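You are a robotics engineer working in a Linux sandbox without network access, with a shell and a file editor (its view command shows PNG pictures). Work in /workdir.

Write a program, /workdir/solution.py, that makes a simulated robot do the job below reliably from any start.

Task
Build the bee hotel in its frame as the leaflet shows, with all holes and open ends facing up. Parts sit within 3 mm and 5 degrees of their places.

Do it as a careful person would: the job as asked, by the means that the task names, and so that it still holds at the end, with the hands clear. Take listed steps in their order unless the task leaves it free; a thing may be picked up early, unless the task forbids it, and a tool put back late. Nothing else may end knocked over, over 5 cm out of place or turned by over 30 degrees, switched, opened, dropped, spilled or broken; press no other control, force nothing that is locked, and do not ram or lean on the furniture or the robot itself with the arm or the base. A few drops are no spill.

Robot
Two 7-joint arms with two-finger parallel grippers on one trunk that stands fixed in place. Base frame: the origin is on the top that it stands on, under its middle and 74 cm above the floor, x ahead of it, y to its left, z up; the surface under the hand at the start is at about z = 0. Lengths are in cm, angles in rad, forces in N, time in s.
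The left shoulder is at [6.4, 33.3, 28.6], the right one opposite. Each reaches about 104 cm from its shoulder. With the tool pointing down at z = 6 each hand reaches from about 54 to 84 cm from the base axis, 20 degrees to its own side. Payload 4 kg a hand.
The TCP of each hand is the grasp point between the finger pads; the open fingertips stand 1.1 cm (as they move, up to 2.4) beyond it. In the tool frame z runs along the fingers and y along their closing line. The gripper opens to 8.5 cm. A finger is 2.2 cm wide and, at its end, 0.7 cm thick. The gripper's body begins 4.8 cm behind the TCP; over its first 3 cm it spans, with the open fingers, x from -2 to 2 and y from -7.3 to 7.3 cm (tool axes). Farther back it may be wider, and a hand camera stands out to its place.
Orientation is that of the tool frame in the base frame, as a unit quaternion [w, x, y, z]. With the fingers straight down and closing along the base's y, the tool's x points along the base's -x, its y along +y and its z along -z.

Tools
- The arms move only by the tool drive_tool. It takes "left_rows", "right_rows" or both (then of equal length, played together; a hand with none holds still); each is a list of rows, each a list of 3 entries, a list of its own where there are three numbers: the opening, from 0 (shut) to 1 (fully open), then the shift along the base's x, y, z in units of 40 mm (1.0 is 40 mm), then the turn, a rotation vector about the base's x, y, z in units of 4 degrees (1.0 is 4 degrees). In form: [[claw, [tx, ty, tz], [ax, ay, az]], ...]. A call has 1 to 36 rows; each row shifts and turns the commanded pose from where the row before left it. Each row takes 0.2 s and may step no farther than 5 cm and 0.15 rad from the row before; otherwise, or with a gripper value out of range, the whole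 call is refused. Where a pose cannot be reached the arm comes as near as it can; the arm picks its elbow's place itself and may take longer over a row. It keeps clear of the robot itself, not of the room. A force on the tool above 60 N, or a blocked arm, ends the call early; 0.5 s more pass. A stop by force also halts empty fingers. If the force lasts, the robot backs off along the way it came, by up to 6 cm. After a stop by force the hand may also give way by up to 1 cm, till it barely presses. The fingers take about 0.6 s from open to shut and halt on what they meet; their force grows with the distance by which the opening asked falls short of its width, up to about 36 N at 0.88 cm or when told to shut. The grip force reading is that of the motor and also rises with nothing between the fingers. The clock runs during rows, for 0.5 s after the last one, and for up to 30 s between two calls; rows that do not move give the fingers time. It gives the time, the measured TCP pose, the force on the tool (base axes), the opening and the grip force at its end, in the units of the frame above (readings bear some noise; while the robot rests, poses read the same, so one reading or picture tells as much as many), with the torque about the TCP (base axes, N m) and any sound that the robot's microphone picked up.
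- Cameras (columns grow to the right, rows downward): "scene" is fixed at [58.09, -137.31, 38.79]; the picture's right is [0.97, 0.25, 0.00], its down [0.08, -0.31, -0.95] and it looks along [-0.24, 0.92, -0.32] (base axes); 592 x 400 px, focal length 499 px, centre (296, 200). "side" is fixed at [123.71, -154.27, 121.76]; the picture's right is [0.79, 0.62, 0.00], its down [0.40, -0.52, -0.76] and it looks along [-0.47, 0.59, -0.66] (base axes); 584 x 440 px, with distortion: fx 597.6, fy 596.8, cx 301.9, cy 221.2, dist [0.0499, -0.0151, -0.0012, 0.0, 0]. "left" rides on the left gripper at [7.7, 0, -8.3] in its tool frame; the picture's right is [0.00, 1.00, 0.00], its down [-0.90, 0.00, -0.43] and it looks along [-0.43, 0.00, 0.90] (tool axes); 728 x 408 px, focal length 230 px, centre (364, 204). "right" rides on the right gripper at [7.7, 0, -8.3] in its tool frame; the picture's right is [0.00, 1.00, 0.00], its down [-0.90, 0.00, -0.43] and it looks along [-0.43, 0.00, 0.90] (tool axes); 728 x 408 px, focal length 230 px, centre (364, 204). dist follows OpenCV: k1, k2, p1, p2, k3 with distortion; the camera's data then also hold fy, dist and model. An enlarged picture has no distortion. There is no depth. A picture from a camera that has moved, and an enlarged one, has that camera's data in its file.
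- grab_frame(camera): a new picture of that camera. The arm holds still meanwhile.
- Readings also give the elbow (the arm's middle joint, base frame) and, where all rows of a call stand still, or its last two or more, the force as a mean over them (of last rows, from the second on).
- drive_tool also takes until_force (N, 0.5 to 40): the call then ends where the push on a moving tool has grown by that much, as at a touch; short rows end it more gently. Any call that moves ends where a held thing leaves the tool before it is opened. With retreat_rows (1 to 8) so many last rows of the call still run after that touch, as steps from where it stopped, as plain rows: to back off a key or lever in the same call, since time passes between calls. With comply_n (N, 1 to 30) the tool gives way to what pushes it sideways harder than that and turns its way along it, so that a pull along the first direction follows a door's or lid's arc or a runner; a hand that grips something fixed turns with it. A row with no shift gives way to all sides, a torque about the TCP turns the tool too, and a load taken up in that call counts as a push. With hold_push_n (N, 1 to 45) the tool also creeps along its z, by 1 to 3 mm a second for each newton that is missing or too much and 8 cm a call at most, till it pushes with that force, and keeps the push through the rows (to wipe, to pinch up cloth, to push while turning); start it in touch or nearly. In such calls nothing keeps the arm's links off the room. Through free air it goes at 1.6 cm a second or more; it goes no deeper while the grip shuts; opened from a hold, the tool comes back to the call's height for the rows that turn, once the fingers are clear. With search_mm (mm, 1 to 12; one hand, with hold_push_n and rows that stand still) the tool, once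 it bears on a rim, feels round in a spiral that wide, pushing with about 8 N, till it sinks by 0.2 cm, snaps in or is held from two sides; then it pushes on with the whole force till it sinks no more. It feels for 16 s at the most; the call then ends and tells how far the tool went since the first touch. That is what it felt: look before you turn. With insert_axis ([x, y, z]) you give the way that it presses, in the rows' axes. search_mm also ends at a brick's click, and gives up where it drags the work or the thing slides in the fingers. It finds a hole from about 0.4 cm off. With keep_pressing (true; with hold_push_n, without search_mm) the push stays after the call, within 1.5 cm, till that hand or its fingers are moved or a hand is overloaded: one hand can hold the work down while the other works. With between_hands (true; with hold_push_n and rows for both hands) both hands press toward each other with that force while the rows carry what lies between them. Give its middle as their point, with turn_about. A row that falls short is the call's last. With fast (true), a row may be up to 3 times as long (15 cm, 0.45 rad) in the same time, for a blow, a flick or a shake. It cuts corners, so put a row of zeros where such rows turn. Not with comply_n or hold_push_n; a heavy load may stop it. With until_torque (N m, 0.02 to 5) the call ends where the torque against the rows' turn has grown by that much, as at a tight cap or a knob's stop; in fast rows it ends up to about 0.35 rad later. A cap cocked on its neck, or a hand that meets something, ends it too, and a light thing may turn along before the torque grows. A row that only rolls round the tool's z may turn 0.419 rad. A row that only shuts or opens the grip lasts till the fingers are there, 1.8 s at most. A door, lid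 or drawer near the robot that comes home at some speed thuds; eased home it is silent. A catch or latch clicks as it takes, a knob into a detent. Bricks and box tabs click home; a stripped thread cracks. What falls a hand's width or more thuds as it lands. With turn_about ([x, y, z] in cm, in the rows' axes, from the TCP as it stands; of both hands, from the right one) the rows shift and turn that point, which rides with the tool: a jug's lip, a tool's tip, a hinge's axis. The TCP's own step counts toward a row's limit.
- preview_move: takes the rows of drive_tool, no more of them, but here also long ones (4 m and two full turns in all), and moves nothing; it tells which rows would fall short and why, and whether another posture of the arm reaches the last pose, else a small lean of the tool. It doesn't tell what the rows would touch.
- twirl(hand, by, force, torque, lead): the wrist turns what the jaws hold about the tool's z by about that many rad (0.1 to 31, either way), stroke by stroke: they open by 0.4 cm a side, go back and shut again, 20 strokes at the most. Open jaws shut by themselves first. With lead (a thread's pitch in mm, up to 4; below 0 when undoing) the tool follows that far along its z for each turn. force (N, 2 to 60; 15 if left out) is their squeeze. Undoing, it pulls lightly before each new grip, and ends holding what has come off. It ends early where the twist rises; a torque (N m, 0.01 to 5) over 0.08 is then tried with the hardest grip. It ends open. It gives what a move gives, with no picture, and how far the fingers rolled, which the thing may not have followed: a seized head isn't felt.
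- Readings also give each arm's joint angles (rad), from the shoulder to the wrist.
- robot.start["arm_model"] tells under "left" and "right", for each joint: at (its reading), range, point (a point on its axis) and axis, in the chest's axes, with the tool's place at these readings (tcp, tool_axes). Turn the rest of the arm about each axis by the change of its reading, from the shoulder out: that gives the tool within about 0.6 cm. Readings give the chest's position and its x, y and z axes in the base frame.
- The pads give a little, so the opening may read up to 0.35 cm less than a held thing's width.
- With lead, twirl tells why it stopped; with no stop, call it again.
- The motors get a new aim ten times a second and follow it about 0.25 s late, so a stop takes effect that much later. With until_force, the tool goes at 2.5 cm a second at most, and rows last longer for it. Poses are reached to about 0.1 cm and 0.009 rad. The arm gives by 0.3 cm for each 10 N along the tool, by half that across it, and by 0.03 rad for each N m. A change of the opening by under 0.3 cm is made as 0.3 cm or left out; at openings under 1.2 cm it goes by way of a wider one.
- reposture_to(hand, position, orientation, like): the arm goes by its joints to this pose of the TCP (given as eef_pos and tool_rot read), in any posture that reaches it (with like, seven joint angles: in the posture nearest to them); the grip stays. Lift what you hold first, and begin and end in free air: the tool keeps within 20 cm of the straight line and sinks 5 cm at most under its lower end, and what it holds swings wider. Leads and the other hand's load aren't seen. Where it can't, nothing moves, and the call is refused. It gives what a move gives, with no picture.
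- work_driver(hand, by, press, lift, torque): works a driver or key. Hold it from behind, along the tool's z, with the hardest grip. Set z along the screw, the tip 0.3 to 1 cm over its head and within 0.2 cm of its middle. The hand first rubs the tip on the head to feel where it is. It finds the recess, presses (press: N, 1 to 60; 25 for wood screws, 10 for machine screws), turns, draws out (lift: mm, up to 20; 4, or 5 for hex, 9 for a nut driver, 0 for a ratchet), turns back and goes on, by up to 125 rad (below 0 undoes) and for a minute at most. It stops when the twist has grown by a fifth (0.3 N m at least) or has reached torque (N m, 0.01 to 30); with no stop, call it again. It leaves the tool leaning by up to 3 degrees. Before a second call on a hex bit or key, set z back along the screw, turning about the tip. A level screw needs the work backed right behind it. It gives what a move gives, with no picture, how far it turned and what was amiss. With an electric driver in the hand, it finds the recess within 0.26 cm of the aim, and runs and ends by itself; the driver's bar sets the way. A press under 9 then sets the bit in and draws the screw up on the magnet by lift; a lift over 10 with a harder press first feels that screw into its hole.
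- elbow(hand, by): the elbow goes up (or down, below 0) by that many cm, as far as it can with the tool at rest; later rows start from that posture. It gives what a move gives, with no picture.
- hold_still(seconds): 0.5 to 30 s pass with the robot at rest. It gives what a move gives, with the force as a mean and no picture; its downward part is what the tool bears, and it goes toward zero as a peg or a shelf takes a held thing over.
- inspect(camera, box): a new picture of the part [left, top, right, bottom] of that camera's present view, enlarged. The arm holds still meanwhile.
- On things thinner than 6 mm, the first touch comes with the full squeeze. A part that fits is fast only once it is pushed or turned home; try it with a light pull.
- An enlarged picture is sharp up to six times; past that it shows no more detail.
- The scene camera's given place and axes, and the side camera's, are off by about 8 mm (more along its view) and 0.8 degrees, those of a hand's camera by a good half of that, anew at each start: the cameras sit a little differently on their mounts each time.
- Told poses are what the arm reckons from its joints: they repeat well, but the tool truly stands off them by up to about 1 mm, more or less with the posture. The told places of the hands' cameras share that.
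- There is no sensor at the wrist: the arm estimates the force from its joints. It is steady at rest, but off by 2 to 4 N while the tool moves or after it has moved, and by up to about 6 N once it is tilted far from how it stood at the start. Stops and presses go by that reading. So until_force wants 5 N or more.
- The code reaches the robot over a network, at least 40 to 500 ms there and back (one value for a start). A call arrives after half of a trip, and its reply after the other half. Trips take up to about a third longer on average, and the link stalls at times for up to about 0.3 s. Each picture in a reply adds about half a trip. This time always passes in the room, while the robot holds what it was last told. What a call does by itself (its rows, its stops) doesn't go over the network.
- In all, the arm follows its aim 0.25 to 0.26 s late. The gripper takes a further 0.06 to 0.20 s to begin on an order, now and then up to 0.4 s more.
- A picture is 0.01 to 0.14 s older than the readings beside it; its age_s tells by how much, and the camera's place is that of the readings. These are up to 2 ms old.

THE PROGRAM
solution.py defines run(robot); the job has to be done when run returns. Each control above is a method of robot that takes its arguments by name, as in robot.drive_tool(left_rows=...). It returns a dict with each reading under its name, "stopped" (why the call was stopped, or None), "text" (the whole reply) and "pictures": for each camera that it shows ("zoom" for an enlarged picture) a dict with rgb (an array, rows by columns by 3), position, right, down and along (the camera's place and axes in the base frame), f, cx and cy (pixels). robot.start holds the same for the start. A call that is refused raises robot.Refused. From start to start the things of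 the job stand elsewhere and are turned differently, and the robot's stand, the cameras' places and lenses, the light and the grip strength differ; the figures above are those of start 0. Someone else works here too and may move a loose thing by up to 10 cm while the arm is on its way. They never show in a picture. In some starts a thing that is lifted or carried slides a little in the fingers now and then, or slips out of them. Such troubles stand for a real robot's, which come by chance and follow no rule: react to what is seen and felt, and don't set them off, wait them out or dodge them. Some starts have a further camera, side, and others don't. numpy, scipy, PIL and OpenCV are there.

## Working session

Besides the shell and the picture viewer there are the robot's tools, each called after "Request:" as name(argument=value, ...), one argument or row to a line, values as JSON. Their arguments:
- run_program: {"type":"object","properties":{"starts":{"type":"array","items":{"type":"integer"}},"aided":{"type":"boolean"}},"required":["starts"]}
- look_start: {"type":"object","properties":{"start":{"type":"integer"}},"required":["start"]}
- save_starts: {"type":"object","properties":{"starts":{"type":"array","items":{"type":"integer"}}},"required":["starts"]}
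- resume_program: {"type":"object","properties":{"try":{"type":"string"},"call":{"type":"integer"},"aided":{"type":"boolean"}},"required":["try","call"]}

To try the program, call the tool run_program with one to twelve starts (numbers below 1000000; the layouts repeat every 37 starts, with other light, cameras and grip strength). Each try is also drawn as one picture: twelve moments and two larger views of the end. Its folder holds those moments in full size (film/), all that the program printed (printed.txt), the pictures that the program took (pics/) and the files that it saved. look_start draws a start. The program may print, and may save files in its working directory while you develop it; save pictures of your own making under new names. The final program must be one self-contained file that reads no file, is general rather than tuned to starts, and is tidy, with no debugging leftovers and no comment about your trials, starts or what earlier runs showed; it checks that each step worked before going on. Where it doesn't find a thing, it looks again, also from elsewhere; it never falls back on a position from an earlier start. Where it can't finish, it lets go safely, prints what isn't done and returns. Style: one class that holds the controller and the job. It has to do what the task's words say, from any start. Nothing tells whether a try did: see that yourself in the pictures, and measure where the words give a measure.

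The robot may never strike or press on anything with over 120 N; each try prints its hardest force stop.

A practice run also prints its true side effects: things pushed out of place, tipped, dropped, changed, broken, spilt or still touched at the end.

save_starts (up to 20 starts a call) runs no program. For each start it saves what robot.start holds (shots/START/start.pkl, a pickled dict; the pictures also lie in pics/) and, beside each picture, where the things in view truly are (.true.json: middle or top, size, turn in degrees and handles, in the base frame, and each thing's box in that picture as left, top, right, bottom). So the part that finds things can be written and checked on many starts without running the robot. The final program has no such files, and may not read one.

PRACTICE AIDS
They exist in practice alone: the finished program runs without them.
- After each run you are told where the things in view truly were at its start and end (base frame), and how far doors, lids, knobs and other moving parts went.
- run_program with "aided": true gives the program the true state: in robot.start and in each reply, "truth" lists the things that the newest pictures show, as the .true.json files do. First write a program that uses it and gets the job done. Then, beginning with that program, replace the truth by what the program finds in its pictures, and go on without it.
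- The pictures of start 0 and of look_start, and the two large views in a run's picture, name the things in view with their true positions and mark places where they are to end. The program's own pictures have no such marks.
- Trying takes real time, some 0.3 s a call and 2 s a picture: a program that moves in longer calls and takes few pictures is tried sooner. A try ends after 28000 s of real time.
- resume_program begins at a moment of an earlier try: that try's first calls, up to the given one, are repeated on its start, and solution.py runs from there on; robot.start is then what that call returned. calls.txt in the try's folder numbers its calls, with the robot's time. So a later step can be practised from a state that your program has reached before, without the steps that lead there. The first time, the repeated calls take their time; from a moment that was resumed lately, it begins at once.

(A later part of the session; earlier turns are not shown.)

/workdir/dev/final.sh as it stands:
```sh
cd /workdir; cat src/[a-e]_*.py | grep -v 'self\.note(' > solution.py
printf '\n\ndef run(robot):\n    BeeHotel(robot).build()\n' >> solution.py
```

View /workdir/dev/m1.png

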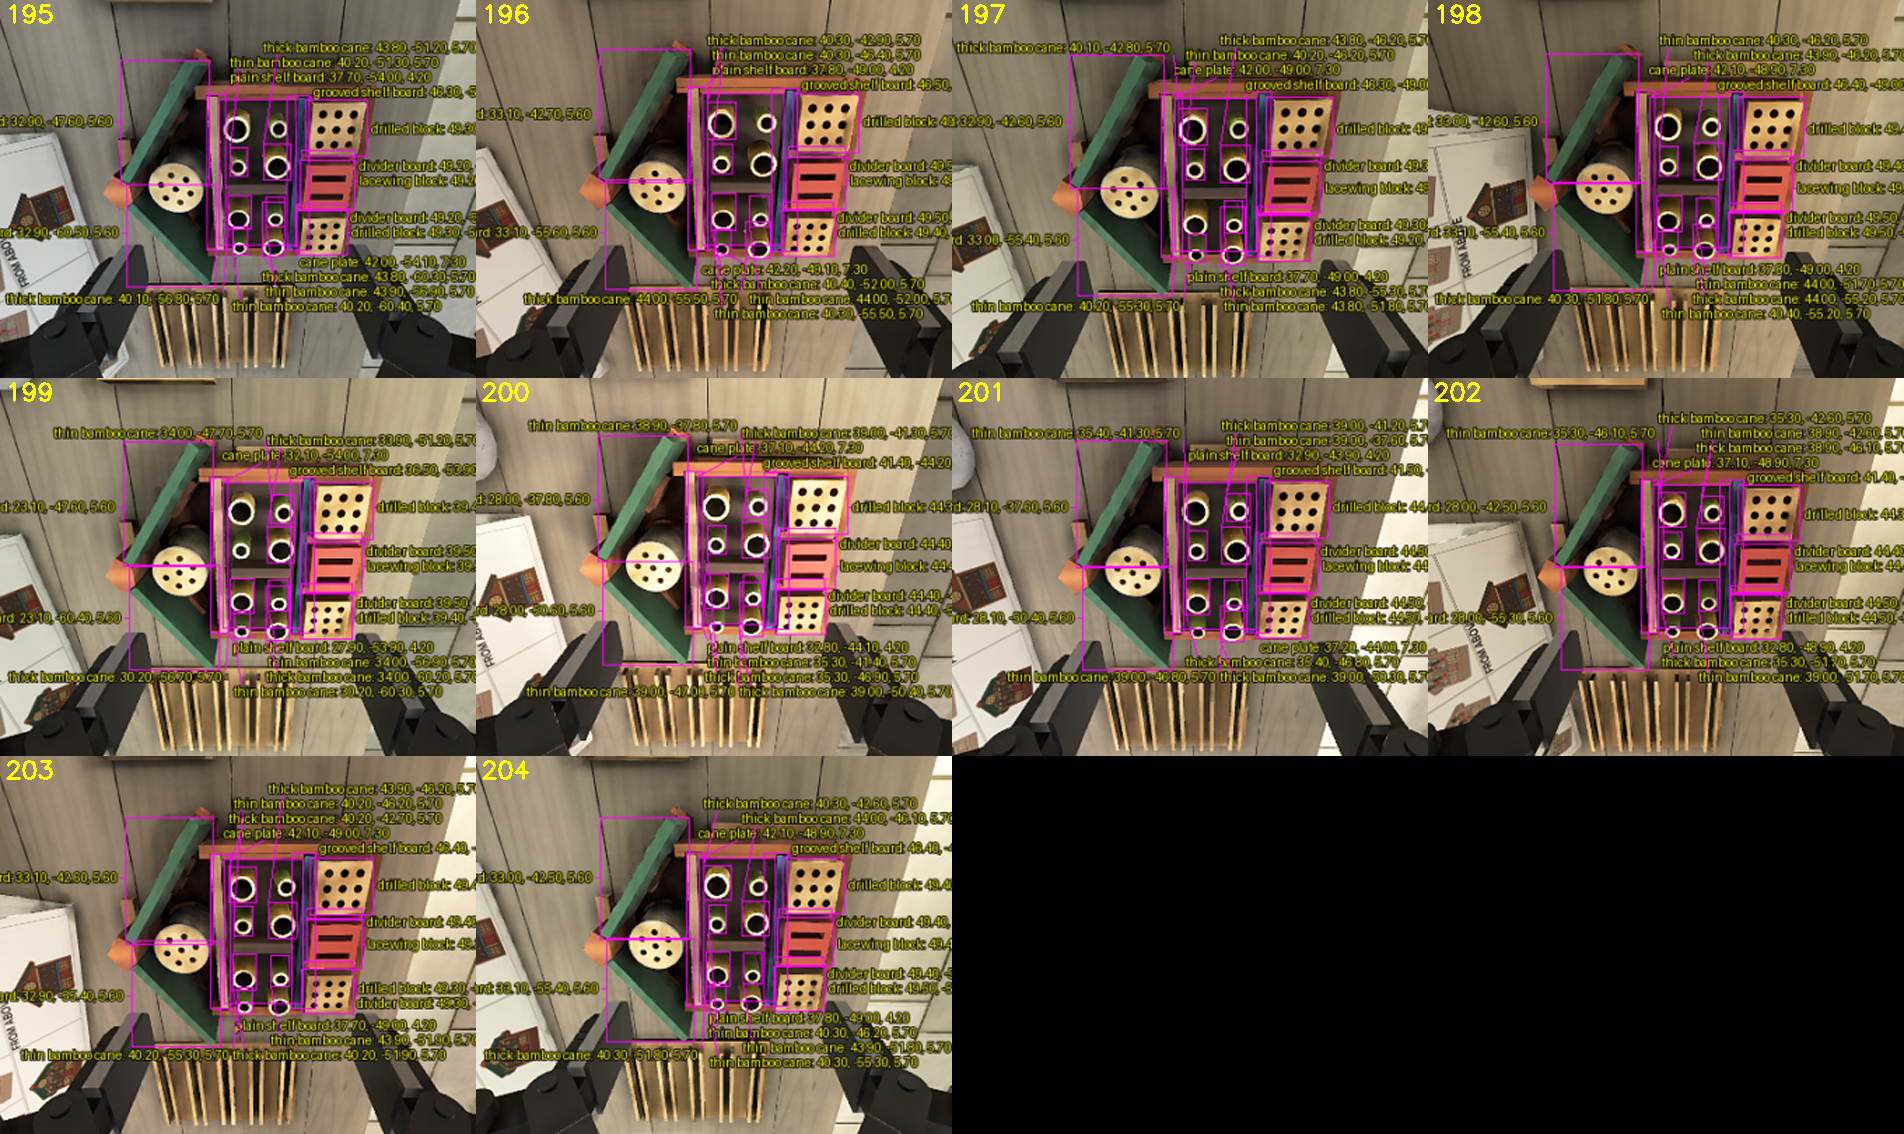

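```bash
cd /workdir; sh dev/final.sh; awk 'length>120' solution.py; python -c "import solution"; wc solution.py; grep -n "note\b\|open(\|pickle\|truth\|print(" solution.py; python -m pyflakes solution.py 2>&1 | head; cat src/a_geometry.py src/c_vision.py
```

```text
 1890 11666 97324 solution.py
1853:                print(f"{loss}; looking for it")
1883:            print(f"Stopping: {trouble}")
1886:        print("Not done: " + ", ".join(step.shape.name for step in undone) if undone else "The bee hotel is built.")
python3.13: No module named pyflakes
"""Builds the bee hotel in its frame with the right arm and its hand camera.

Lengths are in cm, angles in degrees, and poses are 4 x 4 matrices in the base frame.
Every thing is known by an edge model that is fitted to the hand camera's pictures.
"""
from contextlib import suppress
from functools import lru_cache
from itertools import islice, product
from operator import itemgetter
from types import SimpleNamespace

import cv2
import numpy as np
from scipy.ndimage import grey_closing
from scipy.sparse import coo_matrix
from scipy.sparse.csgraph import dijkstra
from scipy.spatial.transform import Rotation

UP = np.array([0.0, 0.0, 1.0])


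# ---------------------------------------------------------------- poses

def unit(vectors):
    return vectors / np.maximum(np.linalg.norm(vectors, axis=-1, keepdims=True), 1e-9)


def dot(a, b):
    return np.sum(a * b, axis=-1)


def pose(shift=(0, 0, 0), turn=(0, 0, 0)):
    """Pose from a shift and a rotation vector."""
    matrix = np.eye(4)
    matrix[:3, :3] = Rotation.from_rotvec(np.radians(turn)).as_matrix()
    matrix[:3, 3] = shift
    return matrix


def level(x=0.0, y=0.0, z=0.0, yaw=0.0):
    return pose((x, y, z), (0, 0, yaw))


def inverse(matrix):
    return np.linalg.inv(matrix)


def apply(matrix, points):
    return np.asarray(points, float) @ matrix[:3, :3].T + matrix[:3, 3]


def difference(start, end):
    """Shift and rotation vector, in base axes, that lead from one pose to another."""
    turn = Rotation.from_matrix(end[:3, :3] @ start[:3, :3].T).as_rotvec()
    return end[:3, 3] - start[:3, 3], np.degrees(turn)


def nudged(matrix, shift=(0, 0, 0), turn=(0, 0, 0)):
    """The pose shifted, and turned about its own origin, in base axes."""
    result = pose(turn=turn) @ matrix
    result[:3, 3] = matrix[:3, 3] + shift
    return result


def heading(vector):
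    return np.degrees(np.arctan2(vector[1], vector[0]))


def direction(angle):
    return np.array([np.cos(np.radians(angle)), np.sin(np.radians(angle)), 0.0])


def tilt(matrix):
    return np.degrees(np.arccos(np.clip(matrix[2, 2], -1, 1)))


# ---------------------------------------------------------------- edge models
# An edge sample is a row of 13 numbers: point, tangent, the normals of the two faces
# that meet there, and the radius by which the edge is rounded about that point.
# A solid is a convex body given by its corners and its faces' planes.

def rectangle(x0, x1, y0, y1):
    return [(x0, y0), (x1, y0), (x1, y1), (x0, y1)]


def solid(outline, bottom, top):
    """Upright prism on a convex outline."""
    outline = np.array(outline, float)
    sides = np.roll(outline, -1, axis=0) - outline
    if np.sum(outline[:, 0] * sides[:, 1] - outline[:, 1] * sides[:, 0]) < 0:
        return solid(outline[::-1], bottom, top)
    walls = unit(np.c_[sides[:, 1], -sides[:, 0], np.zeros(len(sides))])
    corners = np.vstack([np.c_[outline, np.full(len(outline), z)] for z in (bottom, top)])
    return SimpleNamespace(corners=corners, normals=np.vstack([walls, UP, -UP]),
                           offsets=np.r_[dot(walls[:, :2], outline), top, -bottom])


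def disc(radius, bottom, top):
    return solid([radius * direction(a)[:2] for a in range(0, 360, 30)], bottom, top)


def straight_edge(start, end, first, second, rounding=0.0):
    length = np.linalg.norm(end - start)
    margin = min(0.25, 0.3 * length) / length
    steps = np.linspace(margin, 1 - margin, max(4 if length > 0.7 else 2, int(length / 0.35)))
    points = start + steps[:, None] * (end - start) - rounding * (first + second)
    rest = np.r_[unit(np.cross(first, second)), first, second, rounding]
    return np.c_[points, np.tile(rest, (len(points), 1))]


def solid_edges(body, rounding=0.0, foot=True):
    count = len(body.corners) // 2
    low, high, walls = body.corners[:count], body.corners[count:], body.normals[:count]
    edges = []
    for i in range(count):
        edges.append(straight_edge(high[i - 1], high[i], walls[i - 1], UP, rounding))
        edges.append(straight_edge(low[i], high[i], walls[i - 1], walls[i], rounding))
        if foot:
            edges.append(straight_edge(low[i - 1], low[i], walls[i - 1], -UP, rounding))
    return np.vstack(edges)


def rim(x, y, z, radius, hole=False, face=UP):
    """Circular edge of a level face."""
    angles = np.linspace(0, 360, max(10, int(radius * 18)), endpoint=False)
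    outward = np.array([direction(a) for a in angles])
    walls = -outward if hole else outward
    return np.c_[(x, y, z) + radius * outward, np.cross(walls, face), walls,
                 np.tile(np.r_[face, 0.0], (len(angles), 1))]


def flanks(radius, height):
    """The two outlines of an upright cylinder: edges without faces, rounded about its axis."""
    return np.array([[0, 0, z, 0, 0, sign, 0, 0, 0, 0, 0, 0, radius]
                     for z in np.arange(0.3, height - 0.2, 0.35) for sign in (1, -1)], float)


def inside(solids, points):
    return np.any([np.all(points @ s.normals.T < s.offsets, axis=1) for s in solids], axis=0)


def outer_edges(solids, **options):
    """Edges of joined solids, without those along which two of them meet."""
    edges = np.vstack([solid_edges(s, **options) for s in solids])
    first, second = edges[:, 6:9], edges[:, 9:12]
    corner = edges[:, :3] + edges[:, 12:] * (first + second)
    across = 0.04 * (first - second)
    return edges[~(inside(solids, corner + across) | inside(solids, corner - across))]


def hidden(solids, points, eye):
    """Which points the solids hide from the eye."""
    result = np.zeros(len(points), bool)
    for body in solids:
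        room = body.offsets - 0.05 - points @ body.normals.T
        rate = (eye - points) @ body.normals.T
        steps = room / np.where(rate == 0, 1e-12, rate)
        enter = np.where(rate < 0, steps, 0).max(axis=1)
        leave = np.where(rate >= 0, steps, 1).min(axis=1)
        result |= enter < leave
    return result


# ---------------------------------------------------------------- vision
# A view is a picture with its camera's pose; a thing is a shape with its pose.

def thing(shape, where, cover=-1.0, pivot=np.eye(4)):
    """cover is the height up to which a rack or stand may hide it; a fit moves it in its pivot's axes."""
    return SimpleNamespace(shape=shape, pose=where, cover=cover, pivot=pivot)


def obstacle(solids, where):
    return thing(SimpleNamespace(solids=solids), where)


COLUMN = obstacle([disc(5.0, 0, 35), disc(7.5, 11, 35)], level(*SHOULDER[:2]))


def without(things, item):
    return [other for other in things if other is not item]


def corners_of(item):
    return apply(item.pose, np.vstack([body.corners for body in item.shape.solids]))


def middle_of(part):
    return apply(part.pose, part.shape.middle)


def project(view, points):
    """Pixel indices and depths of points."""
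    local = (points - view.pose[:3, 3]) @ view.pose[:3, :3]
    depth = np.maximum(local[..., 2], 1e-3)
    return view.focal * local[..., :2] / depth[..., None] + view.centre, depth


def sample(image, pixels):
    pixels = pixels.astype(np.float32)
    return cv2.remap(image, pixels[..., 0], pixels[..., 1], cv2.INTER_LINEAR, borderMode=cv2.BORDER_REPLICATE)


def in_sight(view, points, things):
    """Which points lie in the picture and are hidden neither by the things nor by the robot."""
    pixels, depth = project(view, points)
    size = np.array(view.image.shape[1::-1])
    seen = (depth > 3) & np.all((pixels > 4) & (pixels < size - 5), axis=1)
    eye = view.pose[:3, 3]
    for other in [view.gripper, COLUMN, *things]:
        if not seen.any():
            break
        outline = project(view, corners_of(other))[0]
        near = seen & np.all((pixels > outline.min(axis=0)) & (pixels < outline.max(axis=0)), axis=1)
        if near.any():
            back = inverse(other.pose)
            seen[near] = ~hidden(other.shape.solids, apply(back, points[near]), apply(back, eye))
    return seen


def usable_part(view):
    """For each pixel, how well it serves to look down on things: steeply, and past the gripper."""
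    rows, columns = np.indices(view.image.shape[:2])[:, 2::4, 2::4]
    rays = unit(np.dstack([columns - view.centre[0], rows - view.centre[1], np.full(rows.shape, view.focal)]))
    points = apply(view.pose, 25 * rays.reshape(-1, 3))
    free = cv2.erode(in_sight(view, points, []).reshape(rows.shape).astype(np.float32), np.ones((5, 5)))
    steepness = np.clip((-rays @ view.pose[2, :3] - 0.5) / 0.35, 0, 1).astype(np.float32)
    return cv2.resize(free * steepness, view.image.shape[1::-1])


def visible_edges(view, item, things):
    """Points and tangents of the item's edges that the view should show."""
    edges, turn = item.shape.edges, item.pose[:3, :3].T
    points = apply(item.pose, edges[:, :3])
    tangent, first, second = edges[:, 3:6] @ turn, edges[:, 6:9] @ turn, edges[:, 9:12] @ turn
    rounding = edges[:, 12:]
    to_eye = view.pose[:3, 3] - points
    to_eye -= dot(to_eye, tangent)[:, None] * tangent
    sees_first, sees_second = dot(to_eye, first) > 0, dot(to_eye, second) > 0
    faceless = ~edges[:, 6:9].any(axis=1)
    sine = np.minimum(rounding / np.linalg.norm(to_eye, axis=1, keepdims=True), 1)
    aside = np.cross(tangent, unit(to_eye)) * np.where(sees_second & ~sees_first, -1, 1)[:, None]
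    outline = sine * unit(to_eye) + np.sqrt(1 - sine ** 2) * aside
    points = points + rounding * np.where((sees_first & sees_second)[:, None], unit(first + second), outline)
    keep = (sees_first | sees_second | faceless) & (points[:, 2] > item.cover)
    keep[keep] = in_sight(view, points[keep], [item, *without(things, item)])
    return points[keep], tangent[keep]


def match_edges(view, points, tangents, reach):
    """Looks across each edge, as far as the reach, for a step in colour.

    Gives for each point the plane through the eye in which the step lies, the point's
    distance from that plane, and the step's strength (zero where there is none).
    """
    pixels, depth = project(view, points)
    along = unit(project(view, points + 0.01 * tangents)[0] - pixels)
    across = along[:, ::-1] * (1, -1)
    span = np.maximum(reach * view.focal / depth, 1.5)[:, None]
    limit = np.ceil(min(span.max(), 25)) + 1
    steps = np.arange(-limit, limit + 0.1, 0.5)
    line = pixels[:, None] + steps[None, :, None] * across[:, None]
    profile = sum(sample(view.image, line + k * along[:, None]) for k in (-1.2, 0, 1.2)) / 3
    slope = np.linalg.norm(profile[:, 2:] - profile[:, :-2], axis=2)
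    left, middle, right, steps = slope[:, :-2], slope[:, 1:-1], slope[:, 2:], steps[2:-2]
    peaks = (middle >= left) & (middle > right) & (np.abs(steps) <= span)
    merit = np.sqrt(middle) * peaks * np.exp(-(steps / span) ** 2)
    best = np.arange(len(points)), merit.argmax(axis=1)
    curve = np.minimum(left[best] - 2 * middle[best] + right[best], -1e-6)
    offset = steps[best[1]] + np.clip(0.25 * (left[best] - right[best]) / curve, -0.25, 0.25)
    ray = np.c_[(pixels + offset[:, None] * across - view.centre) / view.focal, np.ones(len(points))]
    planes = unit(np.cross(ray, np.c_[along, np.zeros(len(points))])) @ view.pose[:3, :3].T
    return planes, dot(planes, points - view.pose[:3, 3]), middle[best] * (merit[best] > 0)


def motion_rows(planes, points, about):
    """Change of the points' distances from the planes per shift and turn in a pose's own axes."""
    axes = about[:3, :3]
    return np.c_[planes @ axes, np.radians(np.cross(points - about[:3, 3], planes)) @ axes]


def fit(views, loose, things, reaches, mount_spread=None):
    """Moves things till their edges lie on those in the views.

    loose lists (thing, spread): the spread is the uncertainty of its present pose, three
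    shifts and three turns in its pivot's axes. With mount_spread the cameras' poses are fitted
    too, by a part that all of them share and a small one of each view's own; the shared part
    is returned.
    """
    spreads = [spread for _, spread in loose]
    if mount_spread is not None:
        spreads += [mount_spread] + [[0.03] * 3 + [0.04] * 3] * len(views)
    prior = 1 / np.maximum(np.concatenate(spreads), 1e-5) ** 2
    total, shared = np.zeros(len(prior)), 6 * len(loose)
    for reach in reaches:
        rows, misses, trust = [], [], []
        for v, view in enumerate(views):
            for i, (item, _) in enumerate(loose):
                points, tangents = visible_edges(view, item, things)
                if len(points) < 3:
                    continue
                planes, miss, strength = match_edges(view, points, tangents, reach)
                row = np.zeros((len(points), len(prior)))
                row[:, 6 * i:6 * i + 6] = motion_rows(planes, points, item.pose @ item.pivot)
                if mount_spread is not None:
                    own = shared + 6 * (v + 1)
                    row[:, shared:shared + 6] = row[:, own:own + 6] = -motion_rows(planes, points, view.pose)
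                noise = np.hypot(0.06, 0.8 * project(view, points)[1] / view.focal)
                rows.append(row)
                misses.append(miss)
                trust.append(np.clip((strength - 4) / 16, 0, 1) / noise ** 2)
        if not rows:
            break
        rows, misses, trust = np.vstack(rows), np.concatenate(misses), np.concatenate(trust)
        step = np.zeros(len(prior))
        for _ in range(6):
            weighted = rows.T * (trust / (1 + ((misses + rows @ step) / (0.35 * reach)) ** 2))
            step = -np.linalg.solve(weighted @ rows + np.diag(prior), weighted @ misses + prior * total)
        total += step
        steps = step.reshape(-1, 6)
        for (item, _), move in zip(loose, steps):
            item.pose = item.pose @ item.pivot @ pose(move[:3], move[3:]) @ inverse(item.pivot)
        for view, move in zip(views, steps[len(loose) + 1:]):
            move = move + steps[len(loose)]
            view.pose = view.pose @ pose(move[:3], move[3:])
    return None if mount_spread is None else pose(total[shared:shared + 3], total[shared + 3:shared + 6])


def support(views, item, things):
    """Share of the item's visible edges that the views confirm, and how many are visible."""
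    hits = [np.zeros(0)]
    for view in views:
        points, tangents = visible_edges(view, item, things)
        if len(points):
            _, miss, strength = match_edges(view, points, tangents, 0.15)
            allowed = 0.04 + 0.6 * project(view, points)[1] / view.focal
            hits.append(np.clip((strength - 3) / 6, 0, 1) * (np.abs(miss) < allowed))
    hits = np.concatenate(hits)
    return hits.sum() / max(len(hits), 1), len(hits)


def edge_field(image):
    """Each pixel's edge direction as a doubled-angle vector whose length saturates with contrast."""
    dx, dy = (cv2.Sobel(image, cv2.CV_32F, *order, scale=0.125) for order in ((1, 0), (0, 1)))
    xx, yy, xy = (cv2.transform(a * b, np.ones((1, 3))) for a, b in ((dx, dx), (dy, dy), (dx, dy)))
    return np.dstack([xx - yy, 2 * xy]) / (xx + yy + 50.0)[..., None]


def doubled(along):
    """What the edge field holds on an edge that runs in that direction."""
    x, y = along[..., 0], along[..., 1]
    return np.stack([y * y - x * x, -2 * x * y], axis=-1)


def scan(views, item, things, about, ranges):
    """Moves the item to the best of a grid of poses; ranges are shifts and turns in the axes of about."""
    moves = np.stack(np.meshgrid(*ranges), axis=-1).reshape(-1, 6)
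    turns = Rotation.from_rotvec(np.radians(moves[:, 3:])).as_matrix()
    scores = -1e-6 * np.linalg.norm(moves, axis=1)
    for view in views:
        points, tangents = visible_edges(view, item, things)
        if len(points) < 10:
            continue
        sparse = slice(None, None, len(points) // 300 + 1)
        points, tangents = points[sparse], tangents[sparse]
        along = unit(project(view, points + 0.01 * tangents)[0] - project(view, points)[0])
        moved = apply(about, apply(inverse(about), points) @ turns.transpose(0, 2, 1) + moves[:, None, :3])
        field = cv2.GaussianBlur(edge_field(view.image), (0, 0), 1.2)
        scores += dot(sample(field, project(view, moved)[0]), doubled(along)).mean(axis=1)
    best = moves[scores.argmax()]
    item.pose = about @ pose(best[:3], best[3:]) @ inverse(about) @ item.pose


def span(limit, step):
    count = round(limit / step)
    return np.arange(-count, count + 1) * step


def off_tint(colours, shape):
    """How far colours are from a shape's, in logarithms of red and blue over green; bright light makes it paler."""
    tints, own = np.log((colours[..., ::2] + 1) / (colours[..., 1:2] + 1)), np.array(shape.tint)
    strength = np.clip(dot(tints, own) / dot(own, own), np.interp(colours.max(axis=-1), (180, 230), (1, 0.5)), 1)
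    return np.linalg.norm(tints - strength[..., None] * own, axis=-1)


def off_colour(views, item, things):
    """How far what the views show at the item is from its colour."""
    points = apply(item.pose, item.shape.skin)
    others = without(things, item)
    colours = [sample(view.image, project(view, points)[0][None])[0][in_sight(view, points, others)] for view in views]
    return off_tint(np.median(np.vstack(colours), axis=0), item.shape) if sum(map(len, colours)) else 9.0


def showing(views, item, things):
    """The views that show the item's colour where it should be; in the others something unknown may hide it."""
    return [view for view in views if off_colour([view], item, things) < 0.35]


def best_views(views, point, count):
    """The views that show a point nearest and most steeply."""
    merits = [sample(view.usable, project(view, point)[0][None, None])[0, 0] * in_sight(view, point[None], [])[0]
              / np.linalg.norm(view.pose[:3, 3] - point) for view in views]
    return [views[i] for i in np.argsort(merits)[::-1][:count] if merits[i] > 0.002]


def plan_of_edges(views, height, corner, size, cell):
    """Mean edge field of the views, laid on the level plane at that height."""
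    total, weights = np.zeros((size[1], size[0], 2), np.float32), np.full(size[::-1], 0.3, np.float32)
    grid = np.array([[cell, 0, corner[0]], [0, cell, corner[1]], [0, 0, height], [0, 0, 1]])
    for view in views:
        lens = np.array([[view.focal, 0, view.centre[0]], [0, view.focal, view.centre[1]], [0, 0, 1]])
        warp = lens @ inverse(view.pose)[:3] @ grid
        flags = cv2.INTER_LINEAR | cv2.WARP_INVERSE_MAP
        weight = cv2.warpPerspective(view.usable, warp, size, flags=flags)
        if weight.any():
            flat = cv2.warpPerspective(view.image, warp, size, flags=flags, borderMode=cv2.BORDER_REPLICATE)
            total += edge_field(flat) * weight[..., None]
            weights += weight
    return total / weights[..., None]


def best_matches(plan, corner, cell, points, tangents, yaws):
    """Yields the places (x, y, yaw) at which level edges fit a plan of edges, best first."""
    half = int(np.linalg.norm(points[:, :2], axis=1).max() / cell) + 2
    size = [cv2.getOptimalDFTSize(n + half) for n in plan.shape[:2]]
    padded = np.zeros((*size, 2), np.float32)
    padded[:plan.shape[0], :plan.shape[1]] = plan
    spectrum = cv2.dft(padded)
    best, best_yaw = np.zeros(size, np.float32), np.zeros(size, np.float32)
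    for yaw in yaws:
        cells = np.round(apply(level(yaw=yaw), points)[:, :2] / cell).astype(int)
        template = np.zeros_like(padded)
        np.add.at(template, (cells[:, 1], cells[:, 0]), doubled(apply(level(yaw=yaw), tangents)) / len(points))
        score = cv2.idft(cv2.mulSpectrums(spectrum, cv2.dft(template), 0, conjB=True), flags=cv2.DFT_SCALE)[..., 0]
        best_yaw[score > best] = yaw
        best = np.maximum(best, score)
    while True:
        _, score, _, (column, row) = cv2.minMaxLoc(best)
        if score < 0.2:
            return
        yield corner[0] + column * cell, corner[1] + row * cell, float(best_yaw[row, column])
        cv2.circle(best, (column, row), int(0.7 / cell), 0, -1)


def level_edges(shape, height):
    """Points and tangents of the shape's level edges at that height."""
    edges = shape.edges
    corners = edges[:, :3] + edges[:, 12:] * unit(edges[:, 6:9] + edges[:, 9:12])
    keep = (np.abs(corners[:, 2] - height) < 0.1) & (np.abs(edges[:, 5]) < 0.1)
    return corners[keep], edges[keep, 3:6]
```

```bash
cd /workdir; python - <<'E'
import ast,re
src=open('solution.py').read(); t=ast.parse(src)
names=[]
for n in ast.walk(t):
    if isinstance(n,ast.FunctionDef): names.append(n.name)
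for n in t.body:
    if isinstance(n,ast.Assign):
        for x in ast.walk(n.targets[0]):
            if isinstance(x,ast.Name): names.append(x.id)
    if isinstance(n,(ast.Import,ast.ImportFrom)):
        names+= [a.asname or a.name for a in n.names]
print('unused:',[n for n in names if len(re.findall(r'\b'+n+r'\b',src))<2])
for f in ast.walk(t):
    if isinstance(f,ast.FunctionDef):
        st={x.id for x in ast.walk(f) if isinstance(x,ast.Name) and isinstance(x.ctx,ast.Store)}|{a.arg for a in f.args.args}
        ld={x.id for x in ast.walk(f) if isinstance(x,ast.Name) and isinstance(x.ctx,ast.Load)}
        u=st-ld-{'_','self'}
        if u: print(f.name,u)
import builtins
glob={n for n in names}|set(dir(builtins))|{'BeeHotel'}
for f in t.body+[m for c in t.body if isinstance(c,ast.ClassDef) for m in c.body]:
    if isinstance(f,ast.FunctionDef):
        st={x.id for x in ast.walk(f) if isinstance(x,ast.Name) and isinstance(x.ctx,ast.Store)}|{x.arg for x in ast.walk(f) if isinstance(x,ast.arg)}
        ld={x.id for x in ast.walk(f) if isinstance(x,ast.Name) and isinstance(x.ctx,ast.Load)}
        if ld-st-glob: print('undefined',f.name,ld-st-glob)
E
```

```text
unused: ['run', '__init__']
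undefined carry_out {'loss'}
undefined build {'trouble'}
```

```bash
cd /workdir; sh dev/final.sh; python -c "import solution"; cp solution.py dev/final_A.py; tail -22 solution.py; md5sum solution.py
```

```text
        """Puts down whatever is still held and lifts the hand clear."""
        with suppress(InterruptedError, self.robot.Refused):
            if self.held:
                self.set_down()
        self.move(leaned_into_reach(self.raised(self.aim, 25.0)), stride=2.0)

    def build(self):
        try:
            self.park_left_arm()
            self.survey()
            for step in self.steps:
                self.carry_out(step)
            undone = self.check_hotel()
        except (RuntimeError, self.robot.Refused) as trouble:
            print(f"Stopping: {trouble}")
            undone = self.steps[len(self.built):]
        self.withdraw()
        print("Not done: " + ", ".join(step.shape.name for step in undone) if undone else "The bee hotel is built.")


def run(robot):
    BeeHotel(robot).build()
7b3ea1b17210fd6c0c9f1e40fb2a784b  solution.py
```

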